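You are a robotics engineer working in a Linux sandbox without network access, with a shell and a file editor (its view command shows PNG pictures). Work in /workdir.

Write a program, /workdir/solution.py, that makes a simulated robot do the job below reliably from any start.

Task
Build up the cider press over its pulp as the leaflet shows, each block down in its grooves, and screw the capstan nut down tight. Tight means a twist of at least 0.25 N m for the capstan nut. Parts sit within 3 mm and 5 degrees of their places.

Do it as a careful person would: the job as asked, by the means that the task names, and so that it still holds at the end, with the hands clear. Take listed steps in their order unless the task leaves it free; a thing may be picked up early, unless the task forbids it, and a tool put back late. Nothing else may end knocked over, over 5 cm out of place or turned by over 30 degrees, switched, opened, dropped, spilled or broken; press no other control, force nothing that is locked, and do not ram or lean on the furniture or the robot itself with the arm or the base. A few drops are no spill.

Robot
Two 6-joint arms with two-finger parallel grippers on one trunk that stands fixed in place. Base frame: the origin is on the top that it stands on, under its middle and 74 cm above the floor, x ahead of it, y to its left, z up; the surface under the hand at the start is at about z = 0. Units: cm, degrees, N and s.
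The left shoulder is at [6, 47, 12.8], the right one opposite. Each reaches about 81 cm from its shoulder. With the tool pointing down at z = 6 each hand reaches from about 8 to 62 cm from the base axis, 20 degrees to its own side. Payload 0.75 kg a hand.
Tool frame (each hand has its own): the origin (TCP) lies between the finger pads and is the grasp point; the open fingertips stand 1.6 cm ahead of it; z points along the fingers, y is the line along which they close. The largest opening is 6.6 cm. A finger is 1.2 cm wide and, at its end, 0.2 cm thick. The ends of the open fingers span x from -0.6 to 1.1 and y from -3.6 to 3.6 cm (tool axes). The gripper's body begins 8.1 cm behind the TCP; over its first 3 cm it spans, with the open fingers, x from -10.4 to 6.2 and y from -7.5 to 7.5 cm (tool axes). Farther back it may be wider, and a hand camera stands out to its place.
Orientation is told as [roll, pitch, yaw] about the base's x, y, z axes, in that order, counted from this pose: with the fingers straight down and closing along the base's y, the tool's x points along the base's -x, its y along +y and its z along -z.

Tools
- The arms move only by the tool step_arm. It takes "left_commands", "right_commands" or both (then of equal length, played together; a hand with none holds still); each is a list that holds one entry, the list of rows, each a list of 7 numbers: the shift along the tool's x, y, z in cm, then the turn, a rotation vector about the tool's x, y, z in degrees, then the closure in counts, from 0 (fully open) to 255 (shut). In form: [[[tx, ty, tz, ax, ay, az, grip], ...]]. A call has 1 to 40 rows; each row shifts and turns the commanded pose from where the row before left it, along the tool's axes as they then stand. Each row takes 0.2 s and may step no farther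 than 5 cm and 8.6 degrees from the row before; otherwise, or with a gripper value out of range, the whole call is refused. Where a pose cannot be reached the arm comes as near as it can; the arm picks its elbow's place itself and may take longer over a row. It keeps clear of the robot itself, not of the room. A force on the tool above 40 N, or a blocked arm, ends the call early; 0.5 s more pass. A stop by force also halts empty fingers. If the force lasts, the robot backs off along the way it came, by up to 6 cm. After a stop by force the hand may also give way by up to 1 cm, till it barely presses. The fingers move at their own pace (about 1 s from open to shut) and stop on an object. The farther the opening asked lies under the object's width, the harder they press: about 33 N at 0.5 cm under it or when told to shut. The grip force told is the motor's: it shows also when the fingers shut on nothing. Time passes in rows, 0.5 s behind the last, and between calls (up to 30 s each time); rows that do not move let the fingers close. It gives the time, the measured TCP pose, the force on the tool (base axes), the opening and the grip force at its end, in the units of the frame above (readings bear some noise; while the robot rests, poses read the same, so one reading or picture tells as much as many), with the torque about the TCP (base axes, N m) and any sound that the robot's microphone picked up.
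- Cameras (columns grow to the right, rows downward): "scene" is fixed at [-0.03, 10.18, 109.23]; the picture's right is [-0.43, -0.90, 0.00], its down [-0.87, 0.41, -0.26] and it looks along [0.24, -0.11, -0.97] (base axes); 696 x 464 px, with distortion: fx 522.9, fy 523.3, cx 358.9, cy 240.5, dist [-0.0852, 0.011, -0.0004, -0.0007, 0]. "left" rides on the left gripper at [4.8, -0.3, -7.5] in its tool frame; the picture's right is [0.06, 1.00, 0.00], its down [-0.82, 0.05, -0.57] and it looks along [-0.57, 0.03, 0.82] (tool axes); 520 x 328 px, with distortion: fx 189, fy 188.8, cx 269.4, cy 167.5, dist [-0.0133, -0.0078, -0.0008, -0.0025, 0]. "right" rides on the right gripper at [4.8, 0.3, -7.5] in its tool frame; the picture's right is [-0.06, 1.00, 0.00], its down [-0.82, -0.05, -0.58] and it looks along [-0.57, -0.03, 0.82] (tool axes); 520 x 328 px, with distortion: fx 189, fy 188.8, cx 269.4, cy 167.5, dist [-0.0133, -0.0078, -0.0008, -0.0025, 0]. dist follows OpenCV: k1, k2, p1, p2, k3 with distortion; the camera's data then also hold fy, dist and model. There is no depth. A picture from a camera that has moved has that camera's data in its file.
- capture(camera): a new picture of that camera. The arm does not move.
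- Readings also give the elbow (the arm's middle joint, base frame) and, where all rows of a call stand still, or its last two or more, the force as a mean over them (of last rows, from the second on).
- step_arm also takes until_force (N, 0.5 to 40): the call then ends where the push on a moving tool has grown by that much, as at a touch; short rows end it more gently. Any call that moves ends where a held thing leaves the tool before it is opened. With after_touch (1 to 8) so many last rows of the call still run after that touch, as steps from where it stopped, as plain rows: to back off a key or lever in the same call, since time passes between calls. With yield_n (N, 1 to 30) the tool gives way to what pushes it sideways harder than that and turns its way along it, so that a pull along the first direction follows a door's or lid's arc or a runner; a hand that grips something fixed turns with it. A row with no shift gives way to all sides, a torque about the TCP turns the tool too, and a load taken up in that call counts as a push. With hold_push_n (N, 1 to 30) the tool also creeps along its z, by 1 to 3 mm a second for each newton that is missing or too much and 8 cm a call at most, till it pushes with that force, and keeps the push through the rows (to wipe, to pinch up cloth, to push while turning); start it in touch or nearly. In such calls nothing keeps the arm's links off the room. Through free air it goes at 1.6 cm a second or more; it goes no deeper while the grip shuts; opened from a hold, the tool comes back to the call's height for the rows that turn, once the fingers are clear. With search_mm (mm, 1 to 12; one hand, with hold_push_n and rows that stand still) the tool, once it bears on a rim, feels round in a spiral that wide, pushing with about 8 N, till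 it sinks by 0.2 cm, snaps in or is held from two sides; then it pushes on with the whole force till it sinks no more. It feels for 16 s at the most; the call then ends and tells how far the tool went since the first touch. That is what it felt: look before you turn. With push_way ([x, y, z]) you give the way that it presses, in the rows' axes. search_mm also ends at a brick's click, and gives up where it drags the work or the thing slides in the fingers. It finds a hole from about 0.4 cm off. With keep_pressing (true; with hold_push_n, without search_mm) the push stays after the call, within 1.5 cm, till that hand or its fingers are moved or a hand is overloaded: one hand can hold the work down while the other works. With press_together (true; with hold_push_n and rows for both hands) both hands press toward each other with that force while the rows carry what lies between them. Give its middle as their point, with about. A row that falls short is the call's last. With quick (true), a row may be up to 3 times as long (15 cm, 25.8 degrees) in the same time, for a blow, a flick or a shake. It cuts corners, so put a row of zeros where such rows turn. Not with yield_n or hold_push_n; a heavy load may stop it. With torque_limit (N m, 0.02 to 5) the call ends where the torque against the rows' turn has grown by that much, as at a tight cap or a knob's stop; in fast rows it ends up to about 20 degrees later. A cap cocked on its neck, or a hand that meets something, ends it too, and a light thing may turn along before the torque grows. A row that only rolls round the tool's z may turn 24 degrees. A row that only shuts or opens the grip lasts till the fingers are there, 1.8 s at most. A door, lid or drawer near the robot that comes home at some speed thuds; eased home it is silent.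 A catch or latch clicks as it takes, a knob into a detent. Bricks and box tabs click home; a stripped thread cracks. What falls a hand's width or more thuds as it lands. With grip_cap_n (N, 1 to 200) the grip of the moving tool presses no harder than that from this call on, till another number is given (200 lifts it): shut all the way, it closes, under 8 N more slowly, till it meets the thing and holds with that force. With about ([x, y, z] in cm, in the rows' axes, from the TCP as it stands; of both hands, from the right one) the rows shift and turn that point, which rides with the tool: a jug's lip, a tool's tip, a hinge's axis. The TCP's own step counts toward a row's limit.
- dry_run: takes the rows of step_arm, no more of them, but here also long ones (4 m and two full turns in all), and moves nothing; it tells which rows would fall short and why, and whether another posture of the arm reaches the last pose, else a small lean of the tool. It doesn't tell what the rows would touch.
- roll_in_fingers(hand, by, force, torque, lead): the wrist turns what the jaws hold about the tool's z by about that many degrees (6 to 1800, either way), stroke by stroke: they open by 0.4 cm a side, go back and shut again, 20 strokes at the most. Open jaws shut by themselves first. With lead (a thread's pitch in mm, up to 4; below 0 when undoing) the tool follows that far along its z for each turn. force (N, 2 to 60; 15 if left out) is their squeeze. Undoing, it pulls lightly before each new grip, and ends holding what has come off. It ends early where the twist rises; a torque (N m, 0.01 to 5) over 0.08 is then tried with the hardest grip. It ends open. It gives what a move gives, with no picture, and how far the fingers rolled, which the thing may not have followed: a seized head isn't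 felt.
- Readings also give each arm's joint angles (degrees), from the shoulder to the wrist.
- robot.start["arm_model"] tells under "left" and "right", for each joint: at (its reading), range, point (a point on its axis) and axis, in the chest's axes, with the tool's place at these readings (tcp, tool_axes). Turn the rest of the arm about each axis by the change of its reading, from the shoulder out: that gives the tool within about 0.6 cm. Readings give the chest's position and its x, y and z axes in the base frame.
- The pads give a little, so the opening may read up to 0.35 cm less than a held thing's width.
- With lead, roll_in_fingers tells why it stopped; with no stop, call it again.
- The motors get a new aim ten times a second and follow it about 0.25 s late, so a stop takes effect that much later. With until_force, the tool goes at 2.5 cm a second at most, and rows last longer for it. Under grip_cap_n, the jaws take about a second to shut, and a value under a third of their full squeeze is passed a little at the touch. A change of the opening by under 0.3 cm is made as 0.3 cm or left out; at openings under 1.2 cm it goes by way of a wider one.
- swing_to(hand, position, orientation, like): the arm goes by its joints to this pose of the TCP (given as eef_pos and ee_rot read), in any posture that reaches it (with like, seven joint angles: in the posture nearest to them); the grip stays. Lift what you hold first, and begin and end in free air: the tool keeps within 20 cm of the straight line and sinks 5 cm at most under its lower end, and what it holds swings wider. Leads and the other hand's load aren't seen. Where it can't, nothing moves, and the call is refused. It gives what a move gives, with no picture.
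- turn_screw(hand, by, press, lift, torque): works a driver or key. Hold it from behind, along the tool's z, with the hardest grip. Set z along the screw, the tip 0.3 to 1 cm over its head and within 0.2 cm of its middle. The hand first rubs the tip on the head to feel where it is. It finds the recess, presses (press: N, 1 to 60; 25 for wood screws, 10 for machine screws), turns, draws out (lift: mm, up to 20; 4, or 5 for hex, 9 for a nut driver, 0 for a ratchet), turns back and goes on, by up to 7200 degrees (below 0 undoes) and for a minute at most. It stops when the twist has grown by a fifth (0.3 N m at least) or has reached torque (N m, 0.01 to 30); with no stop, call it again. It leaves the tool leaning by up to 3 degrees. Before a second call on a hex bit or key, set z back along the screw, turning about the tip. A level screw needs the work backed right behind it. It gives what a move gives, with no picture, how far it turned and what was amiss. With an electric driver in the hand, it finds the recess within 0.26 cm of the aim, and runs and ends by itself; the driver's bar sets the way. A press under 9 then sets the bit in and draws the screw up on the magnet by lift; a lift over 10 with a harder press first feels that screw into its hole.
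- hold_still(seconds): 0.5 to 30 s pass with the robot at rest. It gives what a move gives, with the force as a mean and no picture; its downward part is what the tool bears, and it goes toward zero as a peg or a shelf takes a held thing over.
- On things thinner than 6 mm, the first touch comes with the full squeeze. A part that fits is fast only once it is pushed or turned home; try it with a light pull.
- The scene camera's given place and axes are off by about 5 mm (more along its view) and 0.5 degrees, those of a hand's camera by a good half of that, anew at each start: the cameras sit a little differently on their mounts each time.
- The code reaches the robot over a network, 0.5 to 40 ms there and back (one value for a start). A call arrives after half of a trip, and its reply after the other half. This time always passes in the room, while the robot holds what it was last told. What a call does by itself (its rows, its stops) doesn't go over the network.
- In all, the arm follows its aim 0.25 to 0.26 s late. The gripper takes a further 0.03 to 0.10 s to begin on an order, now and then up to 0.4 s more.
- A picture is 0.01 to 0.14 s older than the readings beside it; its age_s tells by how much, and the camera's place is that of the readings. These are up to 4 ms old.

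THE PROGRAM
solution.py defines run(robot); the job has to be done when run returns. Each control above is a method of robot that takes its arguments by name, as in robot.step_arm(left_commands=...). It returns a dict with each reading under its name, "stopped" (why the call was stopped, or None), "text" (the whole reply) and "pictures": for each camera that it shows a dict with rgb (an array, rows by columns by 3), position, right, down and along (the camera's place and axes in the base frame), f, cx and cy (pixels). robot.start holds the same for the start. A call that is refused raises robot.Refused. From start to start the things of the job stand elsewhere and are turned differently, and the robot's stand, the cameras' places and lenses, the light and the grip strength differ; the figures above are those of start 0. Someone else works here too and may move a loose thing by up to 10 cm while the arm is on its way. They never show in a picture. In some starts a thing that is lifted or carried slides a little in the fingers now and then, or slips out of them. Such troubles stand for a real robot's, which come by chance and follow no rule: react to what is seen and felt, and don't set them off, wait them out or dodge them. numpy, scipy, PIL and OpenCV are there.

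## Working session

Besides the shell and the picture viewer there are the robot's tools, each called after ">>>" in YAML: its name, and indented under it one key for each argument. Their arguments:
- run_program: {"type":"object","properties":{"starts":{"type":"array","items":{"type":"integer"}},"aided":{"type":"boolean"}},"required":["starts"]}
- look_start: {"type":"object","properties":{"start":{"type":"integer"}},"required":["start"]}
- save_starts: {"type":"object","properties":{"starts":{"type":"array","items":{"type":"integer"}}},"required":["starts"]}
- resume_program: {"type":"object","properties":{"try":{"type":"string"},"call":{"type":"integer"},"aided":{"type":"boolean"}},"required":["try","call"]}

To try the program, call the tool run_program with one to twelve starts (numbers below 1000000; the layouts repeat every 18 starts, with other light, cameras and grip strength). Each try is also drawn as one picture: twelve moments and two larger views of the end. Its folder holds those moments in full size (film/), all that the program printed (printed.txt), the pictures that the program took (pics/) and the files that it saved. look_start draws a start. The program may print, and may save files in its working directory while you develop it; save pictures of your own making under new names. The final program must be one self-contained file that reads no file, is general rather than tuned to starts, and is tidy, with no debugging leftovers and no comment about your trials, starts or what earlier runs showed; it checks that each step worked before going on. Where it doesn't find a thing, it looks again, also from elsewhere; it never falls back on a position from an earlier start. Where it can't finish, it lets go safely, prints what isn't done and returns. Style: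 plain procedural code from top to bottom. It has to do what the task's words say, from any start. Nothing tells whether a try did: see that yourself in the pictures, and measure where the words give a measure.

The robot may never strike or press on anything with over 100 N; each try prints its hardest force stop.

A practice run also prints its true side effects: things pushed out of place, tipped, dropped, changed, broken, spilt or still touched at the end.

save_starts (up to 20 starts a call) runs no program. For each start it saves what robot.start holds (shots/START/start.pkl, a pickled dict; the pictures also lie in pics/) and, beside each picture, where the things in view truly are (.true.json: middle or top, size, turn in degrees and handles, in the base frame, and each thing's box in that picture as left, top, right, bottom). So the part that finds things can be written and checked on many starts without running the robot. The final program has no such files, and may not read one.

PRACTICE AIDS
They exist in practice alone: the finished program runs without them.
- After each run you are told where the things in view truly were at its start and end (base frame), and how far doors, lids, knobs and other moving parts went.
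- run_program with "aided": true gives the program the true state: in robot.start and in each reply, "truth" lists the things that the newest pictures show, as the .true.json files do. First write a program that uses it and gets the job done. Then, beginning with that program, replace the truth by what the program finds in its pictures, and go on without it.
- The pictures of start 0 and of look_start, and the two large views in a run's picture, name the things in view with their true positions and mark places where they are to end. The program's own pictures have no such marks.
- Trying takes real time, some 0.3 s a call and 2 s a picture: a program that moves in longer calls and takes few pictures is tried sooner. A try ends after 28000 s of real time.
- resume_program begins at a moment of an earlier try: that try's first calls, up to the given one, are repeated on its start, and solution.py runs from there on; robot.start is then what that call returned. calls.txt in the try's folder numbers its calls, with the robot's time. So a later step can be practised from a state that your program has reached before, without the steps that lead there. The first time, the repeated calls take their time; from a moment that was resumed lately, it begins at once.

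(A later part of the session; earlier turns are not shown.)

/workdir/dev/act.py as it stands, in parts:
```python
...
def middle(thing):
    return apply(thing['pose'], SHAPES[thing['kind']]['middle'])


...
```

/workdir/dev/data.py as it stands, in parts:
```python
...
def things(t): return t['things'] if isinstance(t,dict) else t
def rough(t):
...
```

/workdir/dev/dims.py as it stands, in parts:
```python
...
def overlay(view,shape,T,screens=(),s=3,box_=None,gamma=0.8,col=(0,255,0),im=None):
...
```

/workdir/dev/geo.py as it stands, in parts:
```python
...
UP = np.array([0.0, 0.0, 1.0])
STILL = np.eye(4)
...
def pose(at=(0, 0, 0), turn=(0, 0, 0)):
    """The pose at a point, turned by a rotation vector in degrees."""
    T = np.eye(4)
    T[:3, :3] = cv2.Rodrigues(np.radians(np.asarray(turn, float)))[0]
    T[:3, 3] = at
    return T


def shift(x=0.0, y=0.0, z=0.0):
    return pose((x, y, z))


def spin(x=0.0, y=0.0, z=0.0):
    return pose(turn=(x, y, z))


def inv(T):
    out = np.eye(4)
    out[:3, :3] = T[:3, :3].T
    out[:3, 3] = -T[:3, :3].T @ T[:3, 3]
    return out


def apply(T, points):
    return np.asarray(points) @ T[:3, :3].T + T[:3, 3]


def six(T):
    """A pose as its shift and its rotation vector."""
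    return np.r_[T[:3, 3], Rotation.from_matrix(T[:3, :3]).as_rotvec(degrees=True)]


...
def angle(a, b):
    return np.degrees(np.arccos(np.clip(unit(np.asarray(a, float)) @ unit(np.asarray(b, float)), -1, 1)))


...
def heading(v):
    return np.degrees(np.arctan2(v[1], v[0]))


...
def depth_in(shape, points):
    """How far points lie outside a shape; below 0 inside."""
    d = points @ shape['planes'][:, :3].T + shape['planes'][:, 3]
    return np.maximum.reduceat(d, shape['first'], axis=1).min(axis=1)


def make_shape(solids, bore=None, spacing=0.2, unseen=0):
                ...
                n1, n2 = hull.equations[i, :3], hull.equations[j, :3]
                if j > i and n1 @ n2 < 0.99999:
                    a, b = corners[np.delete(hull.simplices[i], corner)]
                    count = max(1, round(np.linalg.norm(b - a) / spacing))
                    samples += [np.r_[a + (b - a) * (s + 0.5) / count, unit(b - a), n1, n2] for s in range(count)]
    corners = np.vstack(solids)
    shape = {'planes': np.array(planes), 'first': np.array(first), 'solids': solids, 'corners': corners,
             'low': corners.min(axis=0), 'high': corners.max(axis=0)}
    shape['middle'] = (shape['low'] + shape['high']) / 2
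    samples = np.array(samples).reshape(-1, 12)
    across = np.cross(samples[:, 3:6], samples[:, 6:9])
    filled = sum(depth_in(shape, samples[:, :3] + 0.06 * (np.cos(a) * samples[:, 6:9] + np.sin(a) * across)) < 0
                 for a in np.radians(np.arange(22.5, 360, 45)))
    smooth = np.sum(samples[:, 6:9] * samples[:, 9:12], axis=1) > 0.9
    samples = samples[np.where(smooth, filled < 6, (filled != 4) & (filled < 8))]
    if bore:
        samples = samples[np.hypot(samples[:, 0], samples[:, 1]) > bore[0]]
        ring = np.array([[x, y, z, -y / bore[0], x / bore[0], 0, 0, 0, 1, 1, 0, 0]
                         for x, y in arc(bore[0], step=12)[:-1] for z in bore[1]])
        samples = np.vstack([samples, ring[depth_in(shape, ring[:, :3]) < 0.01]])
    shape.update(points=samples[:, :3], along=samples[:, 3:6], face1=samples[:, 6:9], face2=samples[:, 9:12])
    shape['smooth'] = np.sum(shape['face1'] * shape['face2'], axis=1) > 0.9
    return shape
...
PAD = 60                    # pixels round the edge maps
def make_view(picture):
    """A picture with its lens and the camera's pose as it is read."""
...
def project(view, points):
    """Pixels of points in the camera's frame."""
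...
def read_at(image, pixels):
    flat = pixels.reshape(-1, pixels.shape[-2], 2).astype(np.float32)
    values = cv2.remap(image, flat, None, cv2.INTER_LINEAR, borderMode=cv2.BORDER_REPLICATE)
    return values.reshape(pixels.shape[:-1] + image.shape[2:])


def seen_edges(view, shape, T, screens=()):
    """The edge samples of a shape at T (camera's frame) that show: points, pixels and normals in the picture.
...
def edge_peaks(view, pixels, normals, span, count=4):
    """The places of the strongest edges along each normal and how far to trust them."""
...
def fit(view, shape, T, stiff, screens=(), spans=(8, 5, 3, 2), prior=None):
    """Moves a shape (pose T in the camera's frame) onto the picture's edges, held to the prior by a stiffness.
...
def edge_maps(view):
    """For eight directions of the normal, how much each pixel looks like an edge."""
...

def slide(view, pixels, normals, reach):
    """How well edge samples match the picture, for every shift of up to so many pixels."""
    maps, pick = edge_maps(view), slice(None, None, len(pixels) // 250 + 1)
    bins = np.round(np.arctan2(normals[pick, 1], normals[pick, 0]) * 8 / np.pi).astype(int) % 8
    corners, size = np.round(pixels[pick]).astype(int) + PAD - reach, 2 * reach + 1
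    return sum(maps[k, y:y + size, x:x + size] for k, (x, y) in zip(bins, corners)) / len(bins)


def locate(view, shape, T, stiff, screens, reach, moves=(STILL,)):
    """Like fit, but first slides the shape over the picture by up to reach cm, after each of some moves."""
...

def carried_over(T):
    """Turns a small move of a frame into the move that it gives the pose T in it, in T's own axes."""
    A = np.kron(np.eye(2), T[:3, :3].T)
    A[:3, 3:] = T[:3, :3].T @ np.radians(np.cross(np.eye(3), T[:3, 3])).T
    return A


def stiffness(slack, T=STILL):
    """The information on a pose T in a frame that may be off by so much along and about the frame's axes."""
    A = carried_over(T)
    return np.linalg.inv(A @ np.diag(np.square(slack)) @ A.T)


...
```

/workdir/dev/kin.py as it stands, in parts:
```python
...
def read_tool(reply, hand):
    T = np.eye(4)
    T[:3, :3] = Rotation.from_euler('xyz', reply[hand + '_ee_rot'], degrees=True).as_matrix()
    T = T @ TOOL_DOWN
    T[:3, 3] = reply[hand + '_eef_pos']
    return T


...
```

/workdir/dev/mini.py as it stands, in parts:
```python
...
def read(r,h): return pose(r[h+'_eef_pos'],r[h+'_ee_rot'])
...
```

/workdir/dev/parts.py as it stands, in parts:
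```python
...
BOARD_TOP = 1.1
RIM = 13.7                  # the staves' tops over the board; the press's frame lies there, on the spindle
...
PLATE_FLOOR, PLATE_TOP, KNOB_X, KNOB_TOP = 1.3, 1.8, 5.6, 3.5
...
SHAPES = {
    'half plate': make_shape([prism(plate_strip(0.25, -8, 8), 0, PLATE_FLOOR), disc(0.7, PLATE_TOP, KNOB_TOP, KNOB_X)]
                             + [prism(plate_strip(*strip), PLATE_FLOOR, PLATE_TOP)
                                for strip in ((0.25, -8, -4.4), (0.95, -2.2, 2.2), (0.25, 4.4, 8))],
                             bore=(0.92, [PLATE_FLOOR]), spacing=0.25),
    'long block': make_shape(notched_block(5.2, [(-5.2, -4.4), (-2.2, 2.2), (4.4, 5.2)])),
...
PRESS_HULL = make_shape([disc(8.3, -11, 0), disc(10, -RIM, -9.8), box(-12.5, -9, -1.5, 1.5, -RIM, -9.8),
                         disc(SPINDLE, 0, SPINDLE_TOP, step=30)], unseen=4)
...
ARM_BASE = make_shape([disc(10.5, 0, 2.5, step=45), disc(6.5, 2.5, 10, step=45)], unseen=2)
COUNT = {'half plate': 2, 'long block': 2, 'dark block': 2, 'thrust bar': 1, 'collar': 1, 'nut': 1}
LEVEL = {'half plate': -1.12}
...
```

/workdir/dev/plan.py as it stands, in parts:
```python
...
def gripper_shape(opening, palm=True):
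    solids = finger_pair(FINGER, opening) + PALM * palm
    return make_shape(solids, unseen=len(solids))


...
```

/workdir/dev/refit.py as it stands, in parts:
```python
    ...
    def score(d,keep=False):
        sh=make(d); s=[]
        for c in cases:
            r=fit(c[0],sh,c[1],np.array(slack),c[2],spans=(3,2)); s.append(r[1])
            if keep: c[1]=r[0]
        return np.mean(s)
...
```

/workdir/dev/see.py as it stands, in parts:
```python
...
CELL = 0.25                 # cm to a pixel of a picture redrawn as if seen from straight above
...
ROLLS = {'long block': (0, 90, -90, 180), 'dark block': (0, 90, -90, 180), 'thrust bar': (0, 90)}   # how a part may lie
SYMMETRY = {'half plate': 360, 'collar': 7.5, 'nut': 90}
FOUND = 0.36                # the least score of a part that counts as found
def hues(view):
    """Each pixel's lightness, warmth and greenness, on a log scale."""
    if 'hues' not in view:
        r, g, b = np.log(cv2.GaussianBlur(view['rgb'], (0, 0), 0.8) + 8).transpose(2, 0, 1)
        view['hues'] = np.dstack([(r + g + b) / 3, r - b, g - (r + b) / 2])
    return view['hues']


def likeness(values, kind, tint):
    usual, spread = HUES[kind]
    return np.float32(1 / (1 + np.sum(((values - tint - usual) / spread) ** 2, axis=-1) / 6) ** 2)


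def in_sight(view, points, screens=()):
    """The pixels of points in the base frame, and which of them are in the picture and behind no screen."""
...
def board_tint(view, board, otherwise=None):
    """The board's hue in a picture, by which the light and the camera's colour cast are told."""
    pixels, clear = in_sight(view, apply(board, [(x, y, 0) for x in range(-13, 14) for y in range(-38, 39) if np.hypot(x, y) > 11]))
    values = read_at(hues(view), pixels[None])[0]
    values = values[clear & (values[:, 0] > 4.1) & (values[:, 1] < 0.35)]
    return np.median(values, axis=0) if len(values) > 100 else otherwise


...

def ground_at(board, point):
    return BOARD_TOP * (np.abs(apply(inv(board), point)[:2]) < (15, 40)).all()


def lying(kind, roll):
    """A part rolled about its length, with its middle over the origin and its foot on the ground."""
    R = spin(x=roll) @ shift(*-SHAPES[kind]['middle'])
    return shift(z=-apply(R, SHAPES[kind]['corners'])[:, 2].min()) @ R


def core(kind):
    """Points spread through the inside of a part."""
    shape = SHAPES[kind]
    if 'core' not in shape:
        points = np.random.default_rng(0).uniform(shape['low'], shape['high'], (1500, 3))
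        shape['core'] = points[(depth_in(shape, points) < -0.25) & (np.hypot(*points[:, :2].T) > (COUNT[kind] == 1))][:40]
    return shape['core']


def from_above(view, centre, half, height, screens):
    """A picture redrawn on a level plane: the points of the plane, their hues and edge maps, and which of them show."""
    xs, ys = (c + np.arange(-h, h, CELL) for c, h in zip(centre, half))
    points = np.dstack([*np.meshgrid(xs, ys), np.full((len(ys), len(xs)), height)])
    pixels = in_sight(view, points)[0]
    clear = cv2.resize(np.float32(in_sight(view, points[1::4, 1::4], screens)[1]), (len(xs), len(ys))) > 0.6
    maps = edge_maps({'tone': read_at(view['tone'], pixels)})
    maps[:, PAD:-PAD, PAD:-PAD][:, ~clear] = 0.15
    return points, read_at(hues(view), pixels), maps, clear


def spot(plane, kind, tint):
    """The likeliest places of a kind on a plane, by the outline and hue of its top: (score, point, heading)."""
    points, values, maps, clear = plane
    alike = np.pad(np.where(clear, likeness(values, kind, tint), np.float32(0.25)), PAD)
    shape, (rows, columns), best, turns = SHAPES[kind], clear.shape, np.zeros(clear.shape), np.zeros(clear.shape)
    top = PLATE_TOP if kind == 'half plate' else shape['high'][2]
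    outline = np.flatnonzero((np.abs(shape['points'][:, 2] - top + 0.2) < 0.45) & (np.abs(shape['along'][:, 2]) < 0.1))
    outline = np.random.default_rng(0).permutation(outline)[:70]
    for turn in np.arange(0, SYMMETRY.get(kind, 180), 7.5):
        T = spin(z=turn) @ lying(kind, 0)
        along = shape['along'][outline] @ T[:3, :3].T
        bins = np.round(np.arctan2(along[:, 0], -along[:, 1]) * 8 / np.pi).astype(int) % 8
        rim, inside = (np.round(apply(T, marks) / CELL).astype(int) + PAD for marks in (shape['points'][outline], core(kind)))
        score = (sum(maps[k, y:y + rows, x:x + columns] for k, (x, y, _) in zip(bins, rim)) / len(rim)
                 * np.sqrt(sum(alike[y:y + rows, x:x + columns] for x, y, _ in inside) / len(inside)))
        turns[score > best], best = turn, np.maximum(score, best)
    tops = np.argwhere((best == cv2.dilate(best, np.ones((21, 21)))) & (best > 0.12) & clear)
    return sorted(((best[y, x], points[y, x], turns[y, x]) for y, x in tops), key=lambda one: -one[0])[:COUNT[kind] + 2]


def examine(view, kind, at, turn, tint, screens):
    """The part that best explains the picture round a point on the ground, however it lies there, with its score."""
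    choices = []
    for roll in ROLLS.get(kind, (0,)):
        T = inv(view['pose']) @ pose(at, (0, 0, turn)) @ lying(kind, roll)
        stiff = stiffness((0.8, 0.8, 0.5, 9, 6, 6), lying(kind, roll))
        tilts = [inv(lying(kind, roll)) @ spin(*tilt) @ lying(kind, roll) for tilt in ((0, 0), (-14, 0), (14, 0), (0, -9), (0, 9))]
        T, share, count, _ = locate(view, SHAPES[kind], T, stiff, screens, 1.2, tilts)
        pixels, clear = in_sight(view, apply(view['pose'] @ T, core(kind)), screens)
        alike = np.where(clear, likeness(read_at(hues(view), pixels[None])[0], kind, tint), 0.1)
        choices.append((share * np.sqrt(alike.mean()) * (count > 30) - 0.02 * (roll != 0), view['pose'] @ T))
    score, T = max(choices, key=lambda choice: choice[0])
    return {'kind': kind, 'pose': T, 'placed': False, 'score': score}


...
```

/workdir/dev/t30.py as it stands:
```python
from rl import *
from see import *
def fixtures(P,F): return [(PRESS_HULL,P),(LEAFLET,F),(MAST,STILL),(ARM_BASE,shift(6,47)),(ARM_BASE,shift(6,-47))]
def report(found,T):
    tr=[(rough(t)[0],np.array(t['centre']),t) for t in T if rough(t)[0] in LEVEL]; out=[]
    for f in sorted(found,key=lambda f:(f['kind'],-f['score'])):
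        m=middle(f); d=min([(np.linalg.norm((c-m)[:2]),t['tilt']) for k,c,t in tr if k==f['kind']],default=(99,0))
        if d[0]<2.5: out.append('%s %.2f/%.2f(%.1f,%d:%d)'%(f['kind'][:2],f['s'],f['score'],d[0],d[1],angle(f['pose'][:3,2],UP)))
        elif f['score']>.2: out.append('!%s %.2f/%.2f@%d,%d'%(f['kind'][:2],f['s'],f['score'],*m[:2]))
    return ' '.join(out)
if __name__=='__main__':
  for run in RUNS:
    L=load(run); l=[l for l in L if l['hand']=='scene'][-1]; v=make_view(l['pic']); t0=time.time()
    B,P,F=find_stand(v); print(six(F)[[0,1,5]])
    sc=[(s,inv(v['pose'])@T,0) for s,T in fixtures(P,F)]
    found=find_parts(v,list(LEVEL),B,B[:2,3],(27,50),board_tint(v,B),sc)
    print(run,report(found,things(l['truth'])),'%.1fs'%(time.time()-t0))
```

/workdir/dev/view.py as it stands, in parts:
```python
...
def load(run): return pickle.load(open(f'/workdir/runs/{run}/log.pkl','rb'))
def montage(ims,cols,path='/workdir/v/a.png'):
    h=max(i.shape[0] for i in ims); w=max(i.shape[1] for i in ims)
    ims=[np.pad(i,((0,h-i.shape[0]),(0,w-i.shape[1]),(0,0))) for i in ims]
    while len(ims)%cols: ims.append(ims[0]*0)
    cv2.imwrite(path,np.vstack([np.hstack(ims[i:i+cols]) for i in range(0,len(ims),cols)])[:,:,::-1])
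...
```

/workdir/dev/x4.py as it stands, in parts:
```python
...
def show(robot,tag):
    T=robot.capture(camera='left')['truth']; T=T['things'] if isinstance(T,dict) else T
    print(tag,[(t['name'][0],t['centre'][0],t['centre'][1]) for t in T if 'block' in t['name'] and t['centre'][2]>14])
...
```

View /workdir/v/a.png

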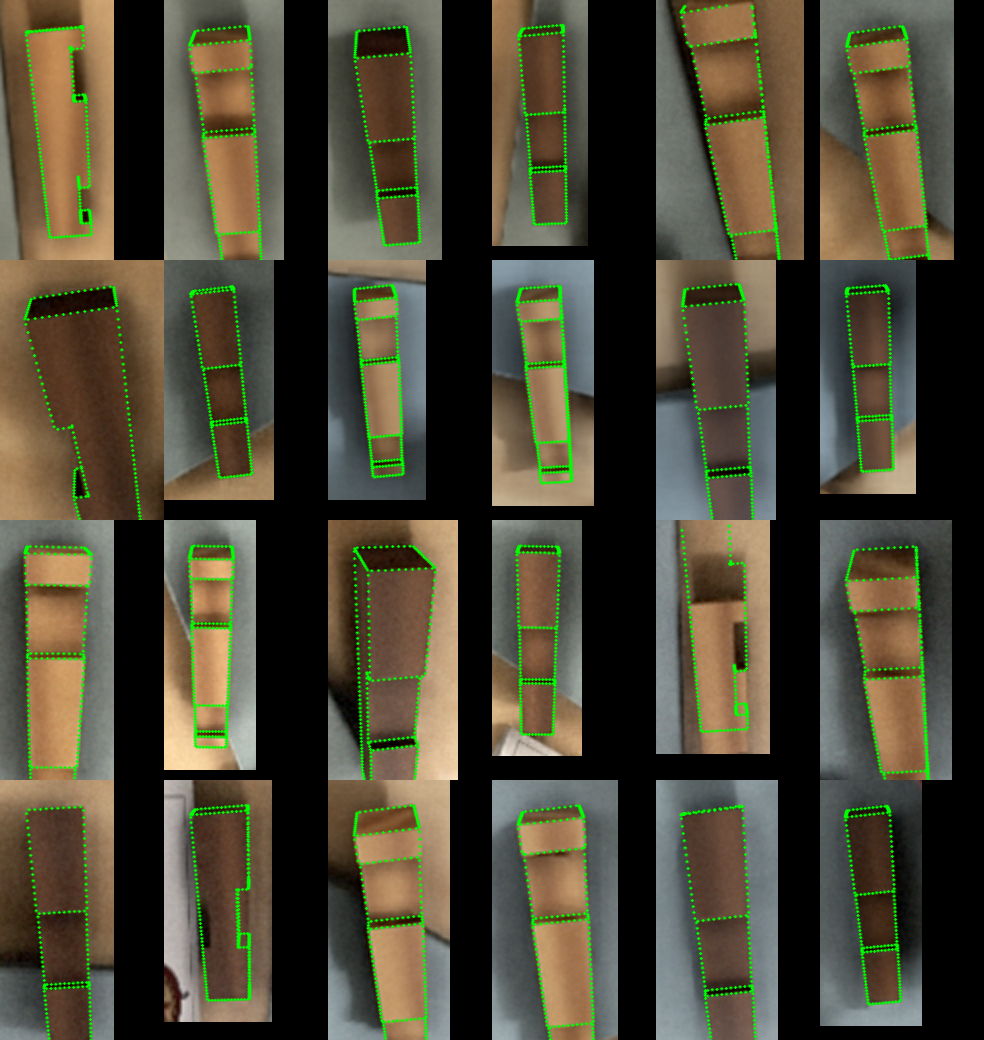

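```bash
cd /workdir/dev; export OPENBLAS_NUM_THREADS=1; python3 - <<'E'
s=open('see.py').read()
a=s.index("def examine("); 
s=s[:a]+'''def evidence(view, shape, T, screens):
    """By how much the picture bears out a shape's edges, each stretch of the picture counted once."""
    _, pixels, normals = seen_edges(view, shape, T, screens)
    if len(pixels) < 20:
        return -np.inf
    places, trust = edge_peaks(view, pixels, normals, 2)
    crowd = np.exp(-np.sum((pixels[:, None] - pixels) ** 2, axis=2) / 8) * (normals @ normals.T) ** 2
    return np.sum(((trust * np.exp(-0.5 * (places / 0.8) ** 2)).max(axis=1) - 0.35) / crowd.sum(axis=1))


def examine(view, kind, T, tint, screens, rolls=None):
    """The part that best explains the picture near the pose T, whichever face it lies on, with a score."""
    shape, choices = SHAPES[kind], []
    for roll in rolls or ROLLS.get(kind, (0,)):
        turned = T @ shift(*shape['middle']) @ spin(x=roll) @ shift(*-shape['middle'])
        local = inv(pose(apply(turned, shape['middle']), (0, 0, heading(turned[:3, 0])))) @ turned
        tilts = [inv(local) @ spin(*tilt) @ local for tilt in ((0, 0), (-14, 0), (14, 0), (0, -9), (0, 9))]
        found = locate(view, shape, inv(view['pose']) @ turned, stiffness((1.2, 1.2, 0.5, 9, 6, 6), local), screens, 3, tilts)
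        choices.append((evidence(view, shape, found[0], screens), view['pose'] @ found[0], found[1] * (found[2] > 30)))
    _, T, share = max(choices, key=lambda choice: choice[0])
    pixels, clear = in_sight(view, apply(T, core(kind)), screens)
    alike = np.where(clear, likeness(read_at(hues(view), pixels[None])[0], kind, tint), 0.1)
    return {'kind': kind, 'pose': T, 'placed': False, 'score': share * np.sqrt(alike.mean()), 'ch': choices}


def find_parts(view, kinds, board, centre, half, tint, screens):
    """The loose parts of some kinds that a picture may show on a patch of the table."""
    planes = [from_above(view, centre, half, height, screens) for height in (2.4, 3.3)]
    eye, found = view['pose'][:3, 3], []
    for kind in kinds:
        top = PLATE_TOP if kind == 'half plate' else SHAPES[kind]['high'][2]
        for s, point, turn in spot(planes[int(top > 2)], kind, tint):
            ground = ground_at(board, point) + 0.6 * (top < 1.5)
            at = eye + (point - eye) * (ground + top - eye[2]) / (point[2] - eye[2]) - top * UP
            found.append(dict(examine(view, kind, pose(at, (0, 0, turn)) @ lying(kind, 0), tint, screens),s=s))
    return found
'''
open('see.py','w').write(s)
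E
cat > t31.py <<'E'
from t30 import *
ims=[]
for run in RUNS:
    L=load(run); T0=things(L[0]['truth']); B=[rough(t)[1][0] for t in T0 if t['name']=='cider press board'][0]
    for l in L:
        if 'block' not in l['tag']: continue
        v=make_view(l['pic']); X=read_tool(l['state'],l['hand']); kind=l['tag']; t=l['thing']
        sc=[(gripper_shape(6.8,False),inv(v['pose'])@X,0.3),(PRESS_HULL,inv(v['pose'])@B@shift(z=RIM),0)]
        tint=board_tint(v,B,np.array([4.9,-.05,.05])); t0=time.time()
        found=find_parts(v,[kind],B,t['centre'][:2],(13,13),tint,sc)
        f=max(found,key=lambda f:f['score'],default=None)
        m=middle(f); out=['%d(%d)'%(e,angle(T[:3,2],UP)) for e,T,s in f['ch']]
        print(run[-2:],kind[:2],'tilt',t['tilt'],'%.2f/%.2f'%(f['s'],f['score']),(m-t['centre']).round(1),*out,'%.1fs'%(time.time()-t0))
        if t['tilt']>60: ims+=[overlay(v,SHAPES[kind],inv(v['pose'])@T,sc,s=3) for e,T,s in f['ch'][1:3]]
montage(ims,8)
E
python3 t31.py
```

```text
21 lo tilt 90 0.34/0.47 [ 0.1 -0.5 -0.1] 3(4) 5(84) 17(90) 2(176) 1.5s
21 lo tilt 0 0.50/0.61 [-0.2 -0.2 -0.2] 38(0) 13(91) 11(88) 29(179) 2.8s
21 da tilt 0 0.54/0.69 [ 0.2 -0.4 -0.3] 30(1) 8(87) 9(89) 26(178) 0.9s
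21 da tilt 0 0.47/0.64 [-0.2 -0.5 -0.3] 21(1) 6(91) 9(88) 19(178) 2.0s
23 lo tilt 0 0.37/0.56 [ 0.6 -1.5 -0.2] 40(3) 10(88) 11(91) 23(178) 2.7s
23 lo tilt 0 0.41/0.62 [-0.1 -0.9  0.3] 40(4) 11(90) 12(89) 28(175) 1.5s
23 da tilt 90 0.29/0.59 [-0.3 -1.  -0.1] -16(2) 23(87) -2(90) -2(176) 1.5s
23 da tilt 0 0.48/0.64 [ 0.  -1.5  0.1] 21(3) 9(91) 9(86) 18(176) 1.4s
24 lo tilt 0 0.49/0.71 [1.2 0.5 0.1] 33(3) 9(86) 11(92) 25(176) 2.8s
24 lo tilt 12 0.42/0.63 [ 0.8 -0.7 -0.3] 27(10) 4(90) 1(95) 20(170) 2.9s
24 da tilt 0 0.42/0.61 [ 0.2 -0.9 -0.5] 32(3) 11(87) 7(88) 27(176) 1.4s
24 da tilt 0 0.49/0.70 [ 0.8 -0.4 -0. ] 23(2) 8(88) 10(87) 20(177) 2.5s
26 lo tilt 0 0.45/0.69 [-0.1 -0.1 -0.7] 48(0) 14(89) 17(87) 32(178) 1.5s
26 lo tilt 0 0.43/0.61 [-0.   0.3 -0.6] 32(1) 14(90) 11(87) 25(178) 2.8s
26 da tilt 13 0.41/0.56 [-0.1  0.2 -0.7] 44(10) 4(90) 4(91) 30(169) 0.9s
26 da tilt 0 0.37/0.56 [ 0.1 -0.2 -0.6] 24(1) 12(88) 9(87) 20(178) 2.0s
27 lo tilt 90 0.32/0.38 [-0.1 -1.   0.1] 3(4) 6(89) 12(87) 8(177) 1.4s
27 lo tilt 0 0.47/0.68 [-0.6 -0.6 -0.2] 48(2) 9(90) 9(89) 33(177) 1.6s
27 da tilt 10 0.44/0.66 [-0.5 -0.4 -0.2] 29(6) 9(91) 6(87) 20(177) 1.5s
27 da tilt 90 0.20/0.18 [3.9 5.7 0.2] 2(0) -1(90) 0(93) 1(178) 2.0s
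28 lo tilt 0 0.53/0.68 [-0.3 -0.  -0.1] 44(0) 13(87) 12(94) 29(179) 2.1s
28 lo tilt 0 0.43/0.70 [-0.2  0.1 -0.1] 47(0) -10(95) 14(92) 34(179) 2.8s
28 da tilt 0 0.53/0.70 [-0.2 -0.   0.1] 34(0) 15(91) 12(89) 28(179) 1.3s
28 da tilt 0 0.41/0.56 [-0.3  0.1 -0.2] 26(0) 12(88) 11(86) 23(178) 2.0s
```

View /workdir/v/a.png

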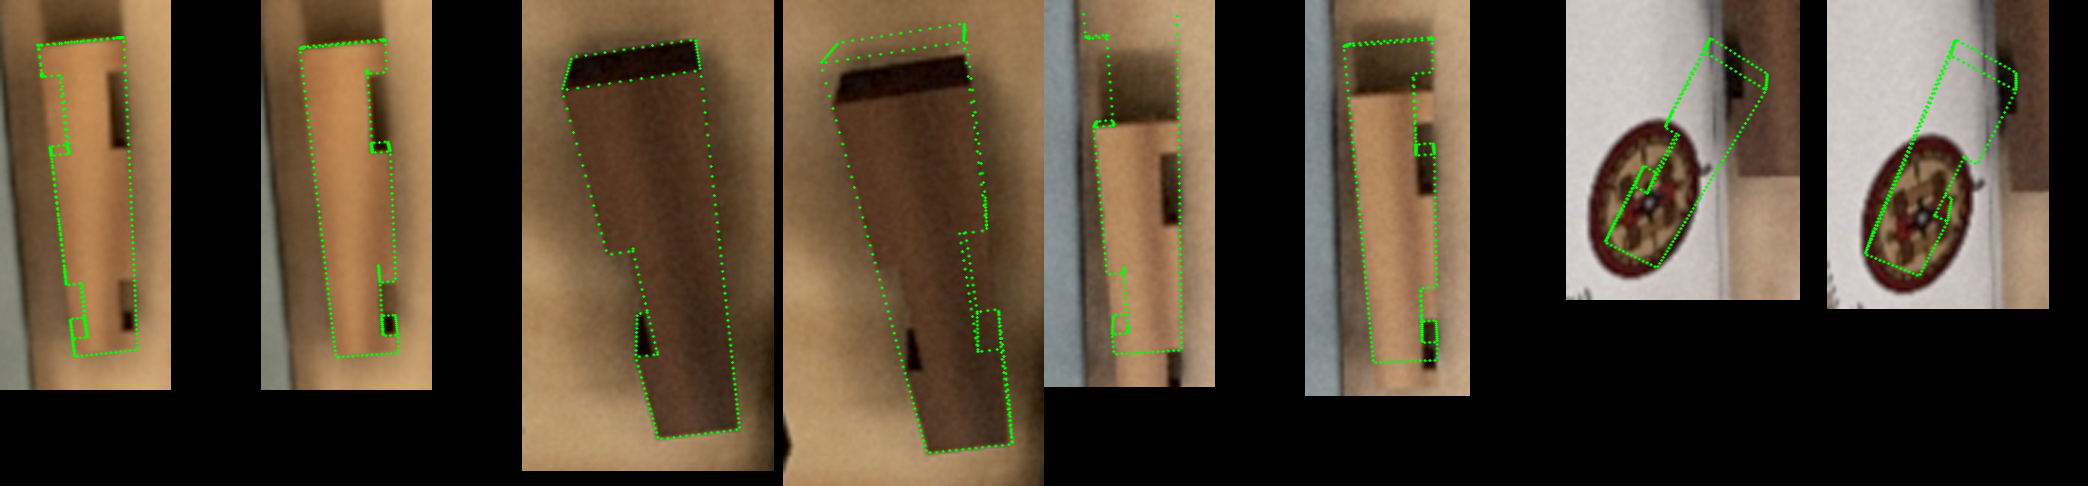

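```bash
cd /workdir/dev; export OPENBLAS_NUM_THREADS=1; python3 - <<'E'
s=open('geo.py').read()
a=s.index("def slide("); b=s.index("def carried_over")
s=s[:a]+'''def slide(maps, pixels, reach):
    """The mean of padded maps, each read at its own pixel, for every shift of up to so many pixels."""
    corners, size = np.round(pixels).astype(int) + PAD - reach, 2 * reach + 1
    return sum(m[y:y + size, x:x + size] for m, (x, y) in zip(maps, corners)) / len(corners)


def maps_for(maps, normals):
    return [maps[k] for k in np.round(np.arctan2(normals[:, 1], normals[:, 0]) * 8 / np.pi).astype(int) % 8]


def likely_poses(view, shape, guesses, screens, reach, count, alike=None):
    """The best matches of a shape's edges, and of its inside to a padded map, slid up to reach cm from the guesses."""
    matches = []
    for guess in guesses:
        points, pixels, normals = (a[::len(a) // 250 + 1] for a in seen_edges(view, shape, guess, screens))
        if len(points) >= 12:
            scale = max(np.median(apply(guess, points)[:, 2]), 8) / view['f'][0]
            steps = int(min(PAD, reach / scale))
            score = slide(maps_for(edge_maps(view), normals), pixels, steps)
            if alike is not None:
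                inside = np.clip(project(view, apply(guess, shape['core'])), 0, np.array(view['rgb'].shape[1::-1]) - 1)
                score = score * np.sqrt(slide([alike] * len(inside), inside, steps))
            tops = np.argwhere(score == cv2.dilate(score, np.ones((7, 7))))
            matches += [(score[y, x], shift((x - steps) * scale, (y - steps) * scale) @ guess) for y, x in tops]
    return [T for _, T in sorted(matches, key=lambda match: -match[0])[:count]]


def locate(view, shape, T, stiff, screens, reach, moves=(STILL,)):
    """Like fit, but first slides the shape over the picture by up to reach cm, after each of some moves."""
    starts = [T] + likely_poses(view, shape, [T @ move for move in moves], screens, reach, 3)
    fits = [fit(view, shape, start, stiff, screens, prior=T) for start in starts]
    moves = [six(inv(T) @ found[0]) for found in fits]
    return fits[np.argmax([found[1] - 0.002 * move @ stiff @ move for found, move in zip(fits, moves)])]


'''+s[b:]
s=s.replace("""    shape['middle'] = (shape['low'] + shape['high']) / 2
    samples = np.array(samples).reshape(-1, 12)
""","""    shape['middle'] = (shape['low'] + shape['high']) / 2
    if not samples:
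        return shape
    inside = np.random.default_rng(0).uniform(shape['low'], shape['high'], (600, 3))
    shape['core'] = inside[(depth_in(shape, inside) < -0.2) & (np.hypot(*inside[:, :2].T) > bool(bore))][:40]
    samples = np.array(samples)
""")
open('geo.py','w').write(s)
s=open('see.py').read()
a=s.index("def core("); b=s.index("def from_above")
s=s[:a]+s[b:]
s=s.replace("""        along = shape['along'][outline] @ T[:3, :3].T
        bins = np.round(np.arctan2(along[:, 0], -along[:, 1]) * 8 / np.pi).astype(int) % 8
        rim, inside = (np.round(apply(T, marks) / CELL).astype(int) + PAD for marks in (shape['points'][outline], core(kind)))
        score = (sum(maps[k, y:y + rows, x:x + columns] for k, (x, y, _) in zip(bins, rim)) / len(rim)
""","""        across = maps_for(maps, np.cross(shape['along'][outline] @ T[:3, :3].T, UP))
        rim, inside = (np.round(apply(T, marks) / CELL).astype(int) + PAD for marks in (shape['points'][outline], shape['core']))
        score = (sum(m[y:y + rows, x:x + columns] for m, (x, y, _) in zip(across, rim)) / len(rim)
""")
a=s.index("def examine("); b=s.index("def find_parts")
s=s[:a]+'''def examine(view, kind, T, tint, screens, rolls=None):
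    """The part that best explains the picture near the pose T, whichever face it lies on, with a score."""
    shape, alike, choices = SHAPES[kind], likeness(hues(view), kind, tint), []
    for roll in rolls or ROLLS.get(kind, (0,)):
        turned = T @ shift(*shape['middle']) @ spin(x=roll) @ shift(*-shape['middle'])
        frame = pose(apply(turned, shape['middle']), (0, 0, heading(turned[:3, 0])))
        guesses = [inv(view['pose']) @ frame @ spin(*tilt) @ inv(frame) @ turned for tilt in TILTS]
        stiff = stiffness((1.2, 1.2, 0.5, 9, 6, 6), inv(frame) @ turned)
        for start in likely_poses(view, shape, guesses, screens, 2.5, 3, np.pad(alike, PAD)):
            found, share, count, _ = fit(view, shape, start, stiff, screens, (5, 3, 2), guesses[0])
            pixels, clear = in_sight(view, apply(view['pose'] @ found, shape['core']), screens)
            hue = np.sqrt(np.where(clear, read_at(alike, pixels[None])[0], 0.1).mean())
            choices.append((evidence(view, shape, found, screens, hue), view['pose'] @ found, share * hue * (count > 30),roll))
    _, T, score,_ = max(choices, key=lambda choice: choice[0], default=(0, T, 0,0))
    return {'kind': kind, 'pose': T, 'placed': False, 'score': score, 'ch': choices}


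'''+s[b:]
s=s.replace("def evidence(view, shape, T, screens):","def evidence(view, shape, T, screens, weight):").replace("return np.sum(((trust * np.exp(-0.5 * (places / 0.8) ** 2)).max(axis=1) - 0.35) / crowd.sum(axis=1))","return np.sum((weight * (trust * np.exp(-0.5 * (places / 0.8) ** 2)).max(axis=1) - 0.28) / crowd.sum(axis=1))")
s=s.replace("SYMMETRY =","TILTS = ((0, 0), (-14, 0), (14, 0), (0, -9), (0, 9))    # on the board's edge\nSYMMETRY =")
open('see.py','w').write(s)
E
sed -i "s/out=\['%d(%d)'.*/out=['%d'%max(c[0] for c in f['ch'] if c[3]==r) for r in ROLLS[kind]]/; s/if t\['tilt'\]>60: ims.*/if t['tilt']>60: ims+=[overlay(v,SHAPES[kind],inv(v['pose'])@c[1],sc,s=3) for c in sorted(f['ch'],key=lambda c:-c[0])[:2]]; print([(int(c[0]),c[3]) for c in f['ch']])/" t31.py
python3 t31.py
```

```text
21 lo tilt 90 0.34/0.32 [ 0.4 -3.5 -0. ] 3 3 3 3 1.3s
[(0, 0), (3, 0), (-1, 0), (-8, 90), (-5, 90), (3, 90), (-7, -90), (0, -90), (3, -90), (3, 180), (3, 180), (3, 180)]
21 lo tilt 0 0.49/0.61 [-0.2 -0.2 -0.2] 33 11 8 24 2.5s
21 da tilt 0 0.54/0.69 [ 0.2 -0.4 -0.3] 30 8 11 26 0.8s
21 da tilt 0 0.47/0.64 [-0.2 -0.5 -0.3] 21 6 9 19 1.3s
23 lo tilt 0 0.36/0.55 [ 0.6 -1.5 -0.2] 31 5 8 19 2.0s
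23 lo tilt 0 0.41/0.61 [-0.1 -0.9  0.3] 33 10 12 25 1.4s
23 da tilt 90 0.29/0.35 [-0.4 -1.1 -0. ] -5 17 10 7 1.4s
[(-6, 0), (-7, 0), (-5, 0), (3, 90), (17, 90), (11, 90), (-10, -90), (10, -90), (10, -90), (0, 180), (7, 180), (-1, 180)]
23 da tilt 0 0.48/0.63 [ 0.  -1.5  0.1] 21 8 8 17 1.3s
24 lo tilt 0 0.47/0.70 [1.2 0.5 0.1] 30 9 9 23 2.6s
24 lo tilt 12 0.41/0.62 [ 0.8 -0.7 -0.3] 26 5 9 20 2.7s
24 da tilt 0 0.41/0.60 [ 0.2 -0.9 -0.5] 25 7 4 21 1.3s
24 da tilt 0 0.48/0.69 [ 0.8 -0.4 -0. ] 24 9 11 20 2.3s
26 lo tilt 0 0.45/0.68 [-0.1 -0.1 -0.7] 42 13 16 21 1.4s
26 lo tilt 0 0.42/0.60 [-0.   0.3 -0.6] 24 10 7 20 2.1s
26 da tilt 13 0.39/0.55 [-0.1  0.2 -0.7] 31 5 6 9 0.5s
26 da tilt 0 0.37/0.56 [ 0.1 -0.2 -0.6] 17 7 5 14 1.0s
27 lo tilt 90 0.32/0.35 [-0.1 -1.5  0.1] 1 4 5 4 0.8s
[(1, 0), (1, 0), (-1, 0), (4, 90), (4, 90), (-2, 90), (5, -90), (0, -90), (2, -90), (2, 180), (2, 180), (4, 180)]
27 lo tilt 0 0.48/0.67 [-0.6 -0.6 -0.2] 42 5 16 28 0.9s
27 da tilt 10 0.44/0.66 [-0.5 -0.4 -0.2] 28 9 7 19 1.1s
27 da tilt 90 0.38/0.30 [0.4 0.7 0. ] 0 4 1 0 1.1s
[(-6, 0), (-5, 0), (0, 0), (-1, 90), (4, 90), (-1, 90), (-5, -90), (1, -90), (0, -90), (-3, 180), (0, 180), (-2, 180)]
28 lo tilt 0 0.52/0.68 [-0.3 -0.  -0.1] 40 14 12 27 1.5s
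28 lo tilt 0 0.44/0.69 [-0.2  0.1 -0.1] 44 -10 12 33 1.5s
28 da tilt 0 0.52/0.68 [-0.2 -0.   0.1] 30 13 10 25 0.7s
28 da tilt 0 0.40/0.55 [-0.3  0.1 -0.2] 16 5 5 14 1.0s
```

View /workdir/v/a.png

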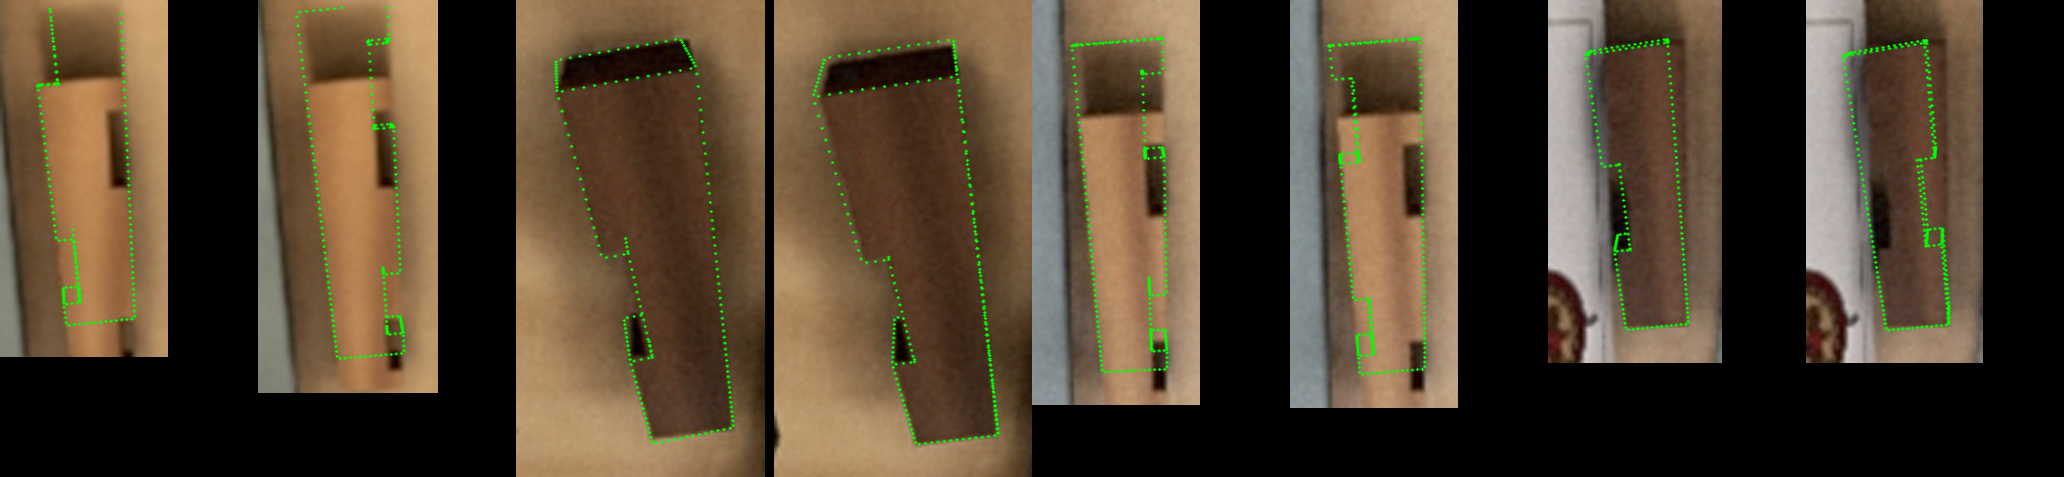

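```bash
cd /workdir/dev; export OPENBLAS_NUM_THREADS=1; python3 - <<'E'
s=open('geo.py').read()
a=s.index("def slide("); b=s.index("def carried_over")
s=s[:a]+'''def maps_for(maps, normals):
    return [maps[k] for k in np.round(np.arctan2(normals[:, 1], normals[:, 0]) * 8 / np.pi).astype(int) % 8]


def slide(maps, corners, rows, columns):
    """The mean of windows cut from padded maps, each map with its own corner."""
    corners = np.round(corners[:, :2]).astype(int) + PAD
    return sum(m[y:y + rows, x:x + columns] for m, (x, y) in zip(maps, corners)) / len(corners)


def locate(view, shape, T, stiff, screens, reach, moves=(STILL,)):
    """Like fit, but first slides the shape over the picture by up to reach cm, after each of some moves."""
    depth = np.linalg.norm(apply(T, shape['middle']))
    reach = int(min(PAD, reach * view['f'][0] / max(depth, 8)))
    starts = []
    for guess in (T @ move for move in moves):
        points, pixels, normals = (a[::len(a) // 250 + 1] for a in seen_edges(view, shape, guess, screens))
        if len(points) >= 12:
            score = slide(maps_for(edge_maps(view), normals), pixels - reach, 2 * reach + 1, 2 * reach + 1)
            tops = np.argwhere(score == cv2.dilate(score, np.ones((7, 7))))
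            away = np.median(apply(guess, points)[:, 2]) / view['f'][0]
            starts += [(score[y, x], shift((x - reach) * away, (y - reach) * away) @ guess) for y, x in tops]
    starts = [T] + [start for _, start in sorted(starts, key=lambda start: -start[0])[:3]]
    fits = [fit(view, shape, start, stiff, screens, prior=T) for start in starts]
    moves = [six(inv(T) @ found[0]) for found in fits]
    return fits[np.argmax([found[1] - 0.002 * move @ stiff @ move for found, move in zip(fits, moves)])]


'''+s[b:]
open('geo.py','w').write(s)
s=open('see.py').read()
a=s.index("def from_above")
s=s[:a]+'''def from_above(view, centre, half, height, cell, screens):
    """A picture redrawn on a level plane: the plane's points, their hues and edge maps, and which of them show."""
    xs, ys = (c + np.arange(-h, h, cell) for c, h in zip(centre, half))
    points = np.dstack([*np.meshgrid(xs, ys), np.full((len(ys), len(xs)), height)])
    pixels = in_sight(view, points)[0]
    clear = cv2.resize(np.float32(in_sight(view, points[1::4, 1::4], screens)[1]), (len(xs), len(ys))) > 0.6
    maps = edge_maps({'tone': read_at(view['tone'], pixels)})
    maps[:, PAD:-PAD, PAD:-PAD][:, ~clear] = 0.15
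    return {'points': points, 'cell': cell, 'hues': read_at(hues(view), pixels), 'maps': maps, 'clear': clear}


def top_of(kind, roll):
    """The height of the main face that a lying part turns upward."""
    return PLATE_TOP if kind == 'half plate' else apply(lying(kind, roll), SHAPES[kind]['corners'])[:, 2].max()


def match_top(plane, kind, roll, tint):
    """For each point of a plane: how well the outline and hue of a part's top match there, and at which heading."""
    shape, size = SHAPES[kind], plane['clear'].shape
    alike = np.pad(np.where(plane['clear'], likeness(plane['hues'], kind, tint), np.float32(0.25)), PAD)
    T, best, turns = lying(kind, roll), np.zeros(size), np.zeros(size)
    level = (np.abs(apply(T, shape['points'])[:, 2] - top_of(kind, roll) + 0.2) < 0.45) & (np.abs(shape['along'] @ T[2, :3]) < 0.1)
    outline = np.random.default_rng(0).permutation(np.flatnonzero(level))[:80]
    for turn in np.arange(0, 360 if roll else SYMMETRY.get(kind, 180), 6):
        T = spin(z=turn) @ lying(kind, roll)
        maps = maps_for(plane['maps'], np.cross(shape['along'][outline] @ T[:3, :3].T, UP))
        score = slide(maps, apply(T, shape['points'][outline]) / plane['cell'], *size)
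        score *= np.sqrt(slide([alike] * 40, apply(T, shape['core']) / plane['cell'], *size))
        turns[score > best], best = turn, np.maximum(score, best)
    return best, turns


def evidence(view, shape, T, screens):
    """By how much the picture bears out a shape's edges, each stretch of the picture counted once."""
    _, pixels, normals = seen_edges(view, shape, T, screens)
    if len(pixels) < 20:
        return -np.inf
    places, trust = edge_peaks(view, pixels, normals, 2)
    crowd = np.exp(-np.sum((pixels[:, None] - pixels) ** 2, axis=2) / 8) * (normals @ normals.T) ** 2
    return np.sum(((trust * np.exp(-0.5 * (places / 0.8) ** 2)).max(axis=1) - 0.35) / crowd.sum(axis=1))


def rolled_over(kind, T):
    """A part's pose, and for a block also the pose with its notches on the other side."""
    centre = shift(*SHAPES[kind]['middle'])
    return [T] + [T @ centre @ spin(x=180) @ inv(centre)] * (kind in BLOCKS)


def examine(view, kind, guesses, tint, screens):
    """The loose part that best explains the picture near one of the guesses, with a score."""
    shape, choices = SHAPES[kind], []
    for T in (T for guess in guesses for T in rolled_over(kind, guess)):
        local = inv(pose(apply(T, shape['middle']), (0, 0, heading(T[:3, 0])))) @ T
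        tilts = [inv(local) @ spin(*tilt) @ local for tilt in TILTS]
        found = locate(view, shape, inv(view['pose']) @ T, stiffness((0.8, 0.8, 0.5, 9, 6, 5), local), screens, 0.8, tilts)
        choices.append((evidence(view, shape, found[0], screens), view['pose'] @ found[0], found[1] * (found[2] > 30)))
    _, T, share = max(choices, key=lambda choice: choice[0])
    pixels, clear = in_sight(view, apply(T, shape['core']), screens)
    alike = np.where(clear, likeness(read_at(hues(view), pixels[None])[0], kind, tint), 0.1)
    return {'kind': kind, 'pose': T, 'placed': False, 'score': share * np.sqrt(alike.mean()), 'ch': choices}


def find_parts(view, kinds, board, centre, half, tint, screens):
    """The loose parts of some kinds that a picture may show on a patch of the table."""
    eye, found = view['pose'][:3, 3], []
    cell = np.clip(1.5 * np.linalg.norm(eye - (*centre, 2)) / view['f'][0], 0.16, 0.25)
    planes = [from_above(view, centre, half, height, cell, screens) for height in (2.3, 3.4)]
    around = np.ones((int(6 / cell) | 1,) * 2)
    for kind in kinds:
        matches = []
        for roll in (0, 90)[:1 + (kind in BLOCKS)]:
            top = top_of(kind, roll)
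            grounds = ground_at(board, planes[0]['points']) + 0.6 * (top < 1.5)
            high = grounds + top > 2.85
            (score, turns), (score2, turns2) = (match_top(plane, kind, roll, tint) for plane in planes)
            points = np.where(high[..., None], planes[1]['points'], planes[0]['points'])
            feet = eye + (points - eye) * ((grounds + top - eye[2]) / (points[..., 2] - eye[2]))[..., None] - top * UP
            matches.append((np.where(high, score2, score), np.where(high, turns2, turns), feet, roll))
        best = np.max([match[0] for match in matches], axis=0)
        tops = np.argwhere((best == cv2.dilate(best, around)) & (best > 0.2) & planes[0]['clear'])
        for y, x in sorted(tops, key=lambda top: -best[tuple(top)])[:COUNT[kind] + 2]:
            near = np.linalg.norm(planes[0]['points'] - planes[0]['points'][y, x], axis=2) < 3
            spots = [np.unravel_index(np.argmax(score * near), near.shape) for score, *_ in matches]
            guesses = [pose(feet[at], (0, 0, turns[at])) @ lying(kind, roll) for at, (_, turns, feet, roll) in zip(spots, matches)]
            found.append(dict(examine(view, kind, guesses, tint, screens),s=best[y,x]))
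    return found
'''
s=s.replace("""    return BOARD_TOP * (np.abs(apply(inv(board), point)[:2]) < (15, 40)).all()""","""    return BOARD_TOP * (np.abs(apply(inv(board), points)[..., :2]) < (15, 40)).all(axis=-1)""").replace("def ground_at(board, point)","def ground_at(board, points)")
import re
s=re.sub(r"ROLLS = .*\n","BLOCKS = ('long block', 'dark block')\n",s)
s=re.sub(r"CELL = .*\n","",s)
s=s.replace("'collar': 7.5","'collar': 1")
open('see.py','w').write(s)
E
sed -i "s/out=\['%d'%max.*/out=['%d(%d)'%(e,angle(T[:3,2],UP)) for e,T,s in f['ch']]/; s/; print(\[(int.*//" t31.py
python3 t31.py
```

```text
21 lo tilt 90 0.43/0.50 [ 0.1 -0.5 -0.2] 0(3) 2(178) 18(90) 5(84) 1.5s
21 lo tilt 0 0.49/0.61 [-0.2 -0.2 -0.2] 38(0) 29(179) 13(91) 8(87) 2.3s
21 da tilt 0 0.58/0.69 [ 0.2 -0.4 -0.3] 30(1) 26(178) 9(89) 8(88) 1.6s
21 da tilt 0 0.48/0.64 [-0.2 -0.5 -0.3] 21(1) 19(178) 8(89) 6(91) 2.0s
23 lo tilt 0 0.42/0.55 [ 0.6 -1.5 -0.2] 40(3) 23(178) 10(91) 8(88) 1.6s
23 lo tilt 0 0.41/0.61 [-0.1 -0.9  0.3] 40(4) 28(175) 8(95) 5(88) 2.3s
23 da tilt 90 0.38/0.54 [-0.4 -1.  -0.1] -6(5) 1(174) 23(88) 18(92) 1.6s
23 da tilt 0 0.46/0.64 [ 0.  -1.5  0.1] 21(3) 18(175) 8(87) 8(91) 1.5s
24 lo tilt 0 0.50/0.70 [1.2 0.5 0.1] 33(3) 25(176) 11(92) 9(93) 2.1s
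24 lo tilt 12 0.47/0.62 [ 0.8 -0.7 -0.3] 27(10) 13(178) 3(90) 5(89) 3.6s
24 da tilt 0 0.44/0.60 [ 0.2 -0.9 -0.5] 32(3) 27(176) 6(86) 4(87) 2.2s
24 da tilt 0 0.51/0.70 [ 0.8 -0.4 -0. ] 23(2) 20(177) 10(87) 8(88) 2.0s
26 lo tilt 0 0.48/0.68 [-0.1 -0.1 -0.7] 49(1) 31(178) 14(90) 16(87) 2.3s
26 lo tilt 0 0.43/0.60 [-0.   0.3 -0.6] 32(1) 25(178) 14(88) 13(86) 1.5s
26 da tilt 13 0.40/0.55 [-0.1  0.2 -0.7] 44(10) 30(169) 14(101) 7(88) 1.7s
26 da tilt 0 0.38/0.56 [ 0.1 -0.2 -0.6] 24(1) 20(178) 12(87) 9(87) 1.4s
27 lo tilt 90 0.44/0.53 [-0.3  0.4 -0.3] 3(4) 5(179) 22(87) 8(85) 1.5s
27 lo tilt 0 0.47/0.67 [-0.6 -0.6 -0.2] 48(2) 32(177) 9(90) 16(89) 1.6s
27 da tilt 10 0.40/0.66 [-0.5 -0.4 -0.2] 29(6) 20(177) 4(91) 5(86) 2.8s
27 da tilt 90 0.44/0.53 [0.1 0.6 0.3] 4(5) 6(174) 8(88) 12(91) 1.5s
28 lo tilt 0 0.52/0.69 [-0.3 -0.  -0.1] 44(0) 29(178) 14(88) 12(89) 2.2s
28 lo tilt 0 0.48/0.69 [-0.2  0.1 -0.1] 47(0) 34(179) 14(91) 13(92) 1.6s
28 da tilt 0 0.51/0.68 [-0.2 -0.   0.1] 34(0) 28(179) 15(91) 8(88) 1.6s
28 da tilt 0 0.42/0.55 [-0.3  0.1 -0.2] 27(1) 23(178) 11(86) 12(88) 2.7s
```

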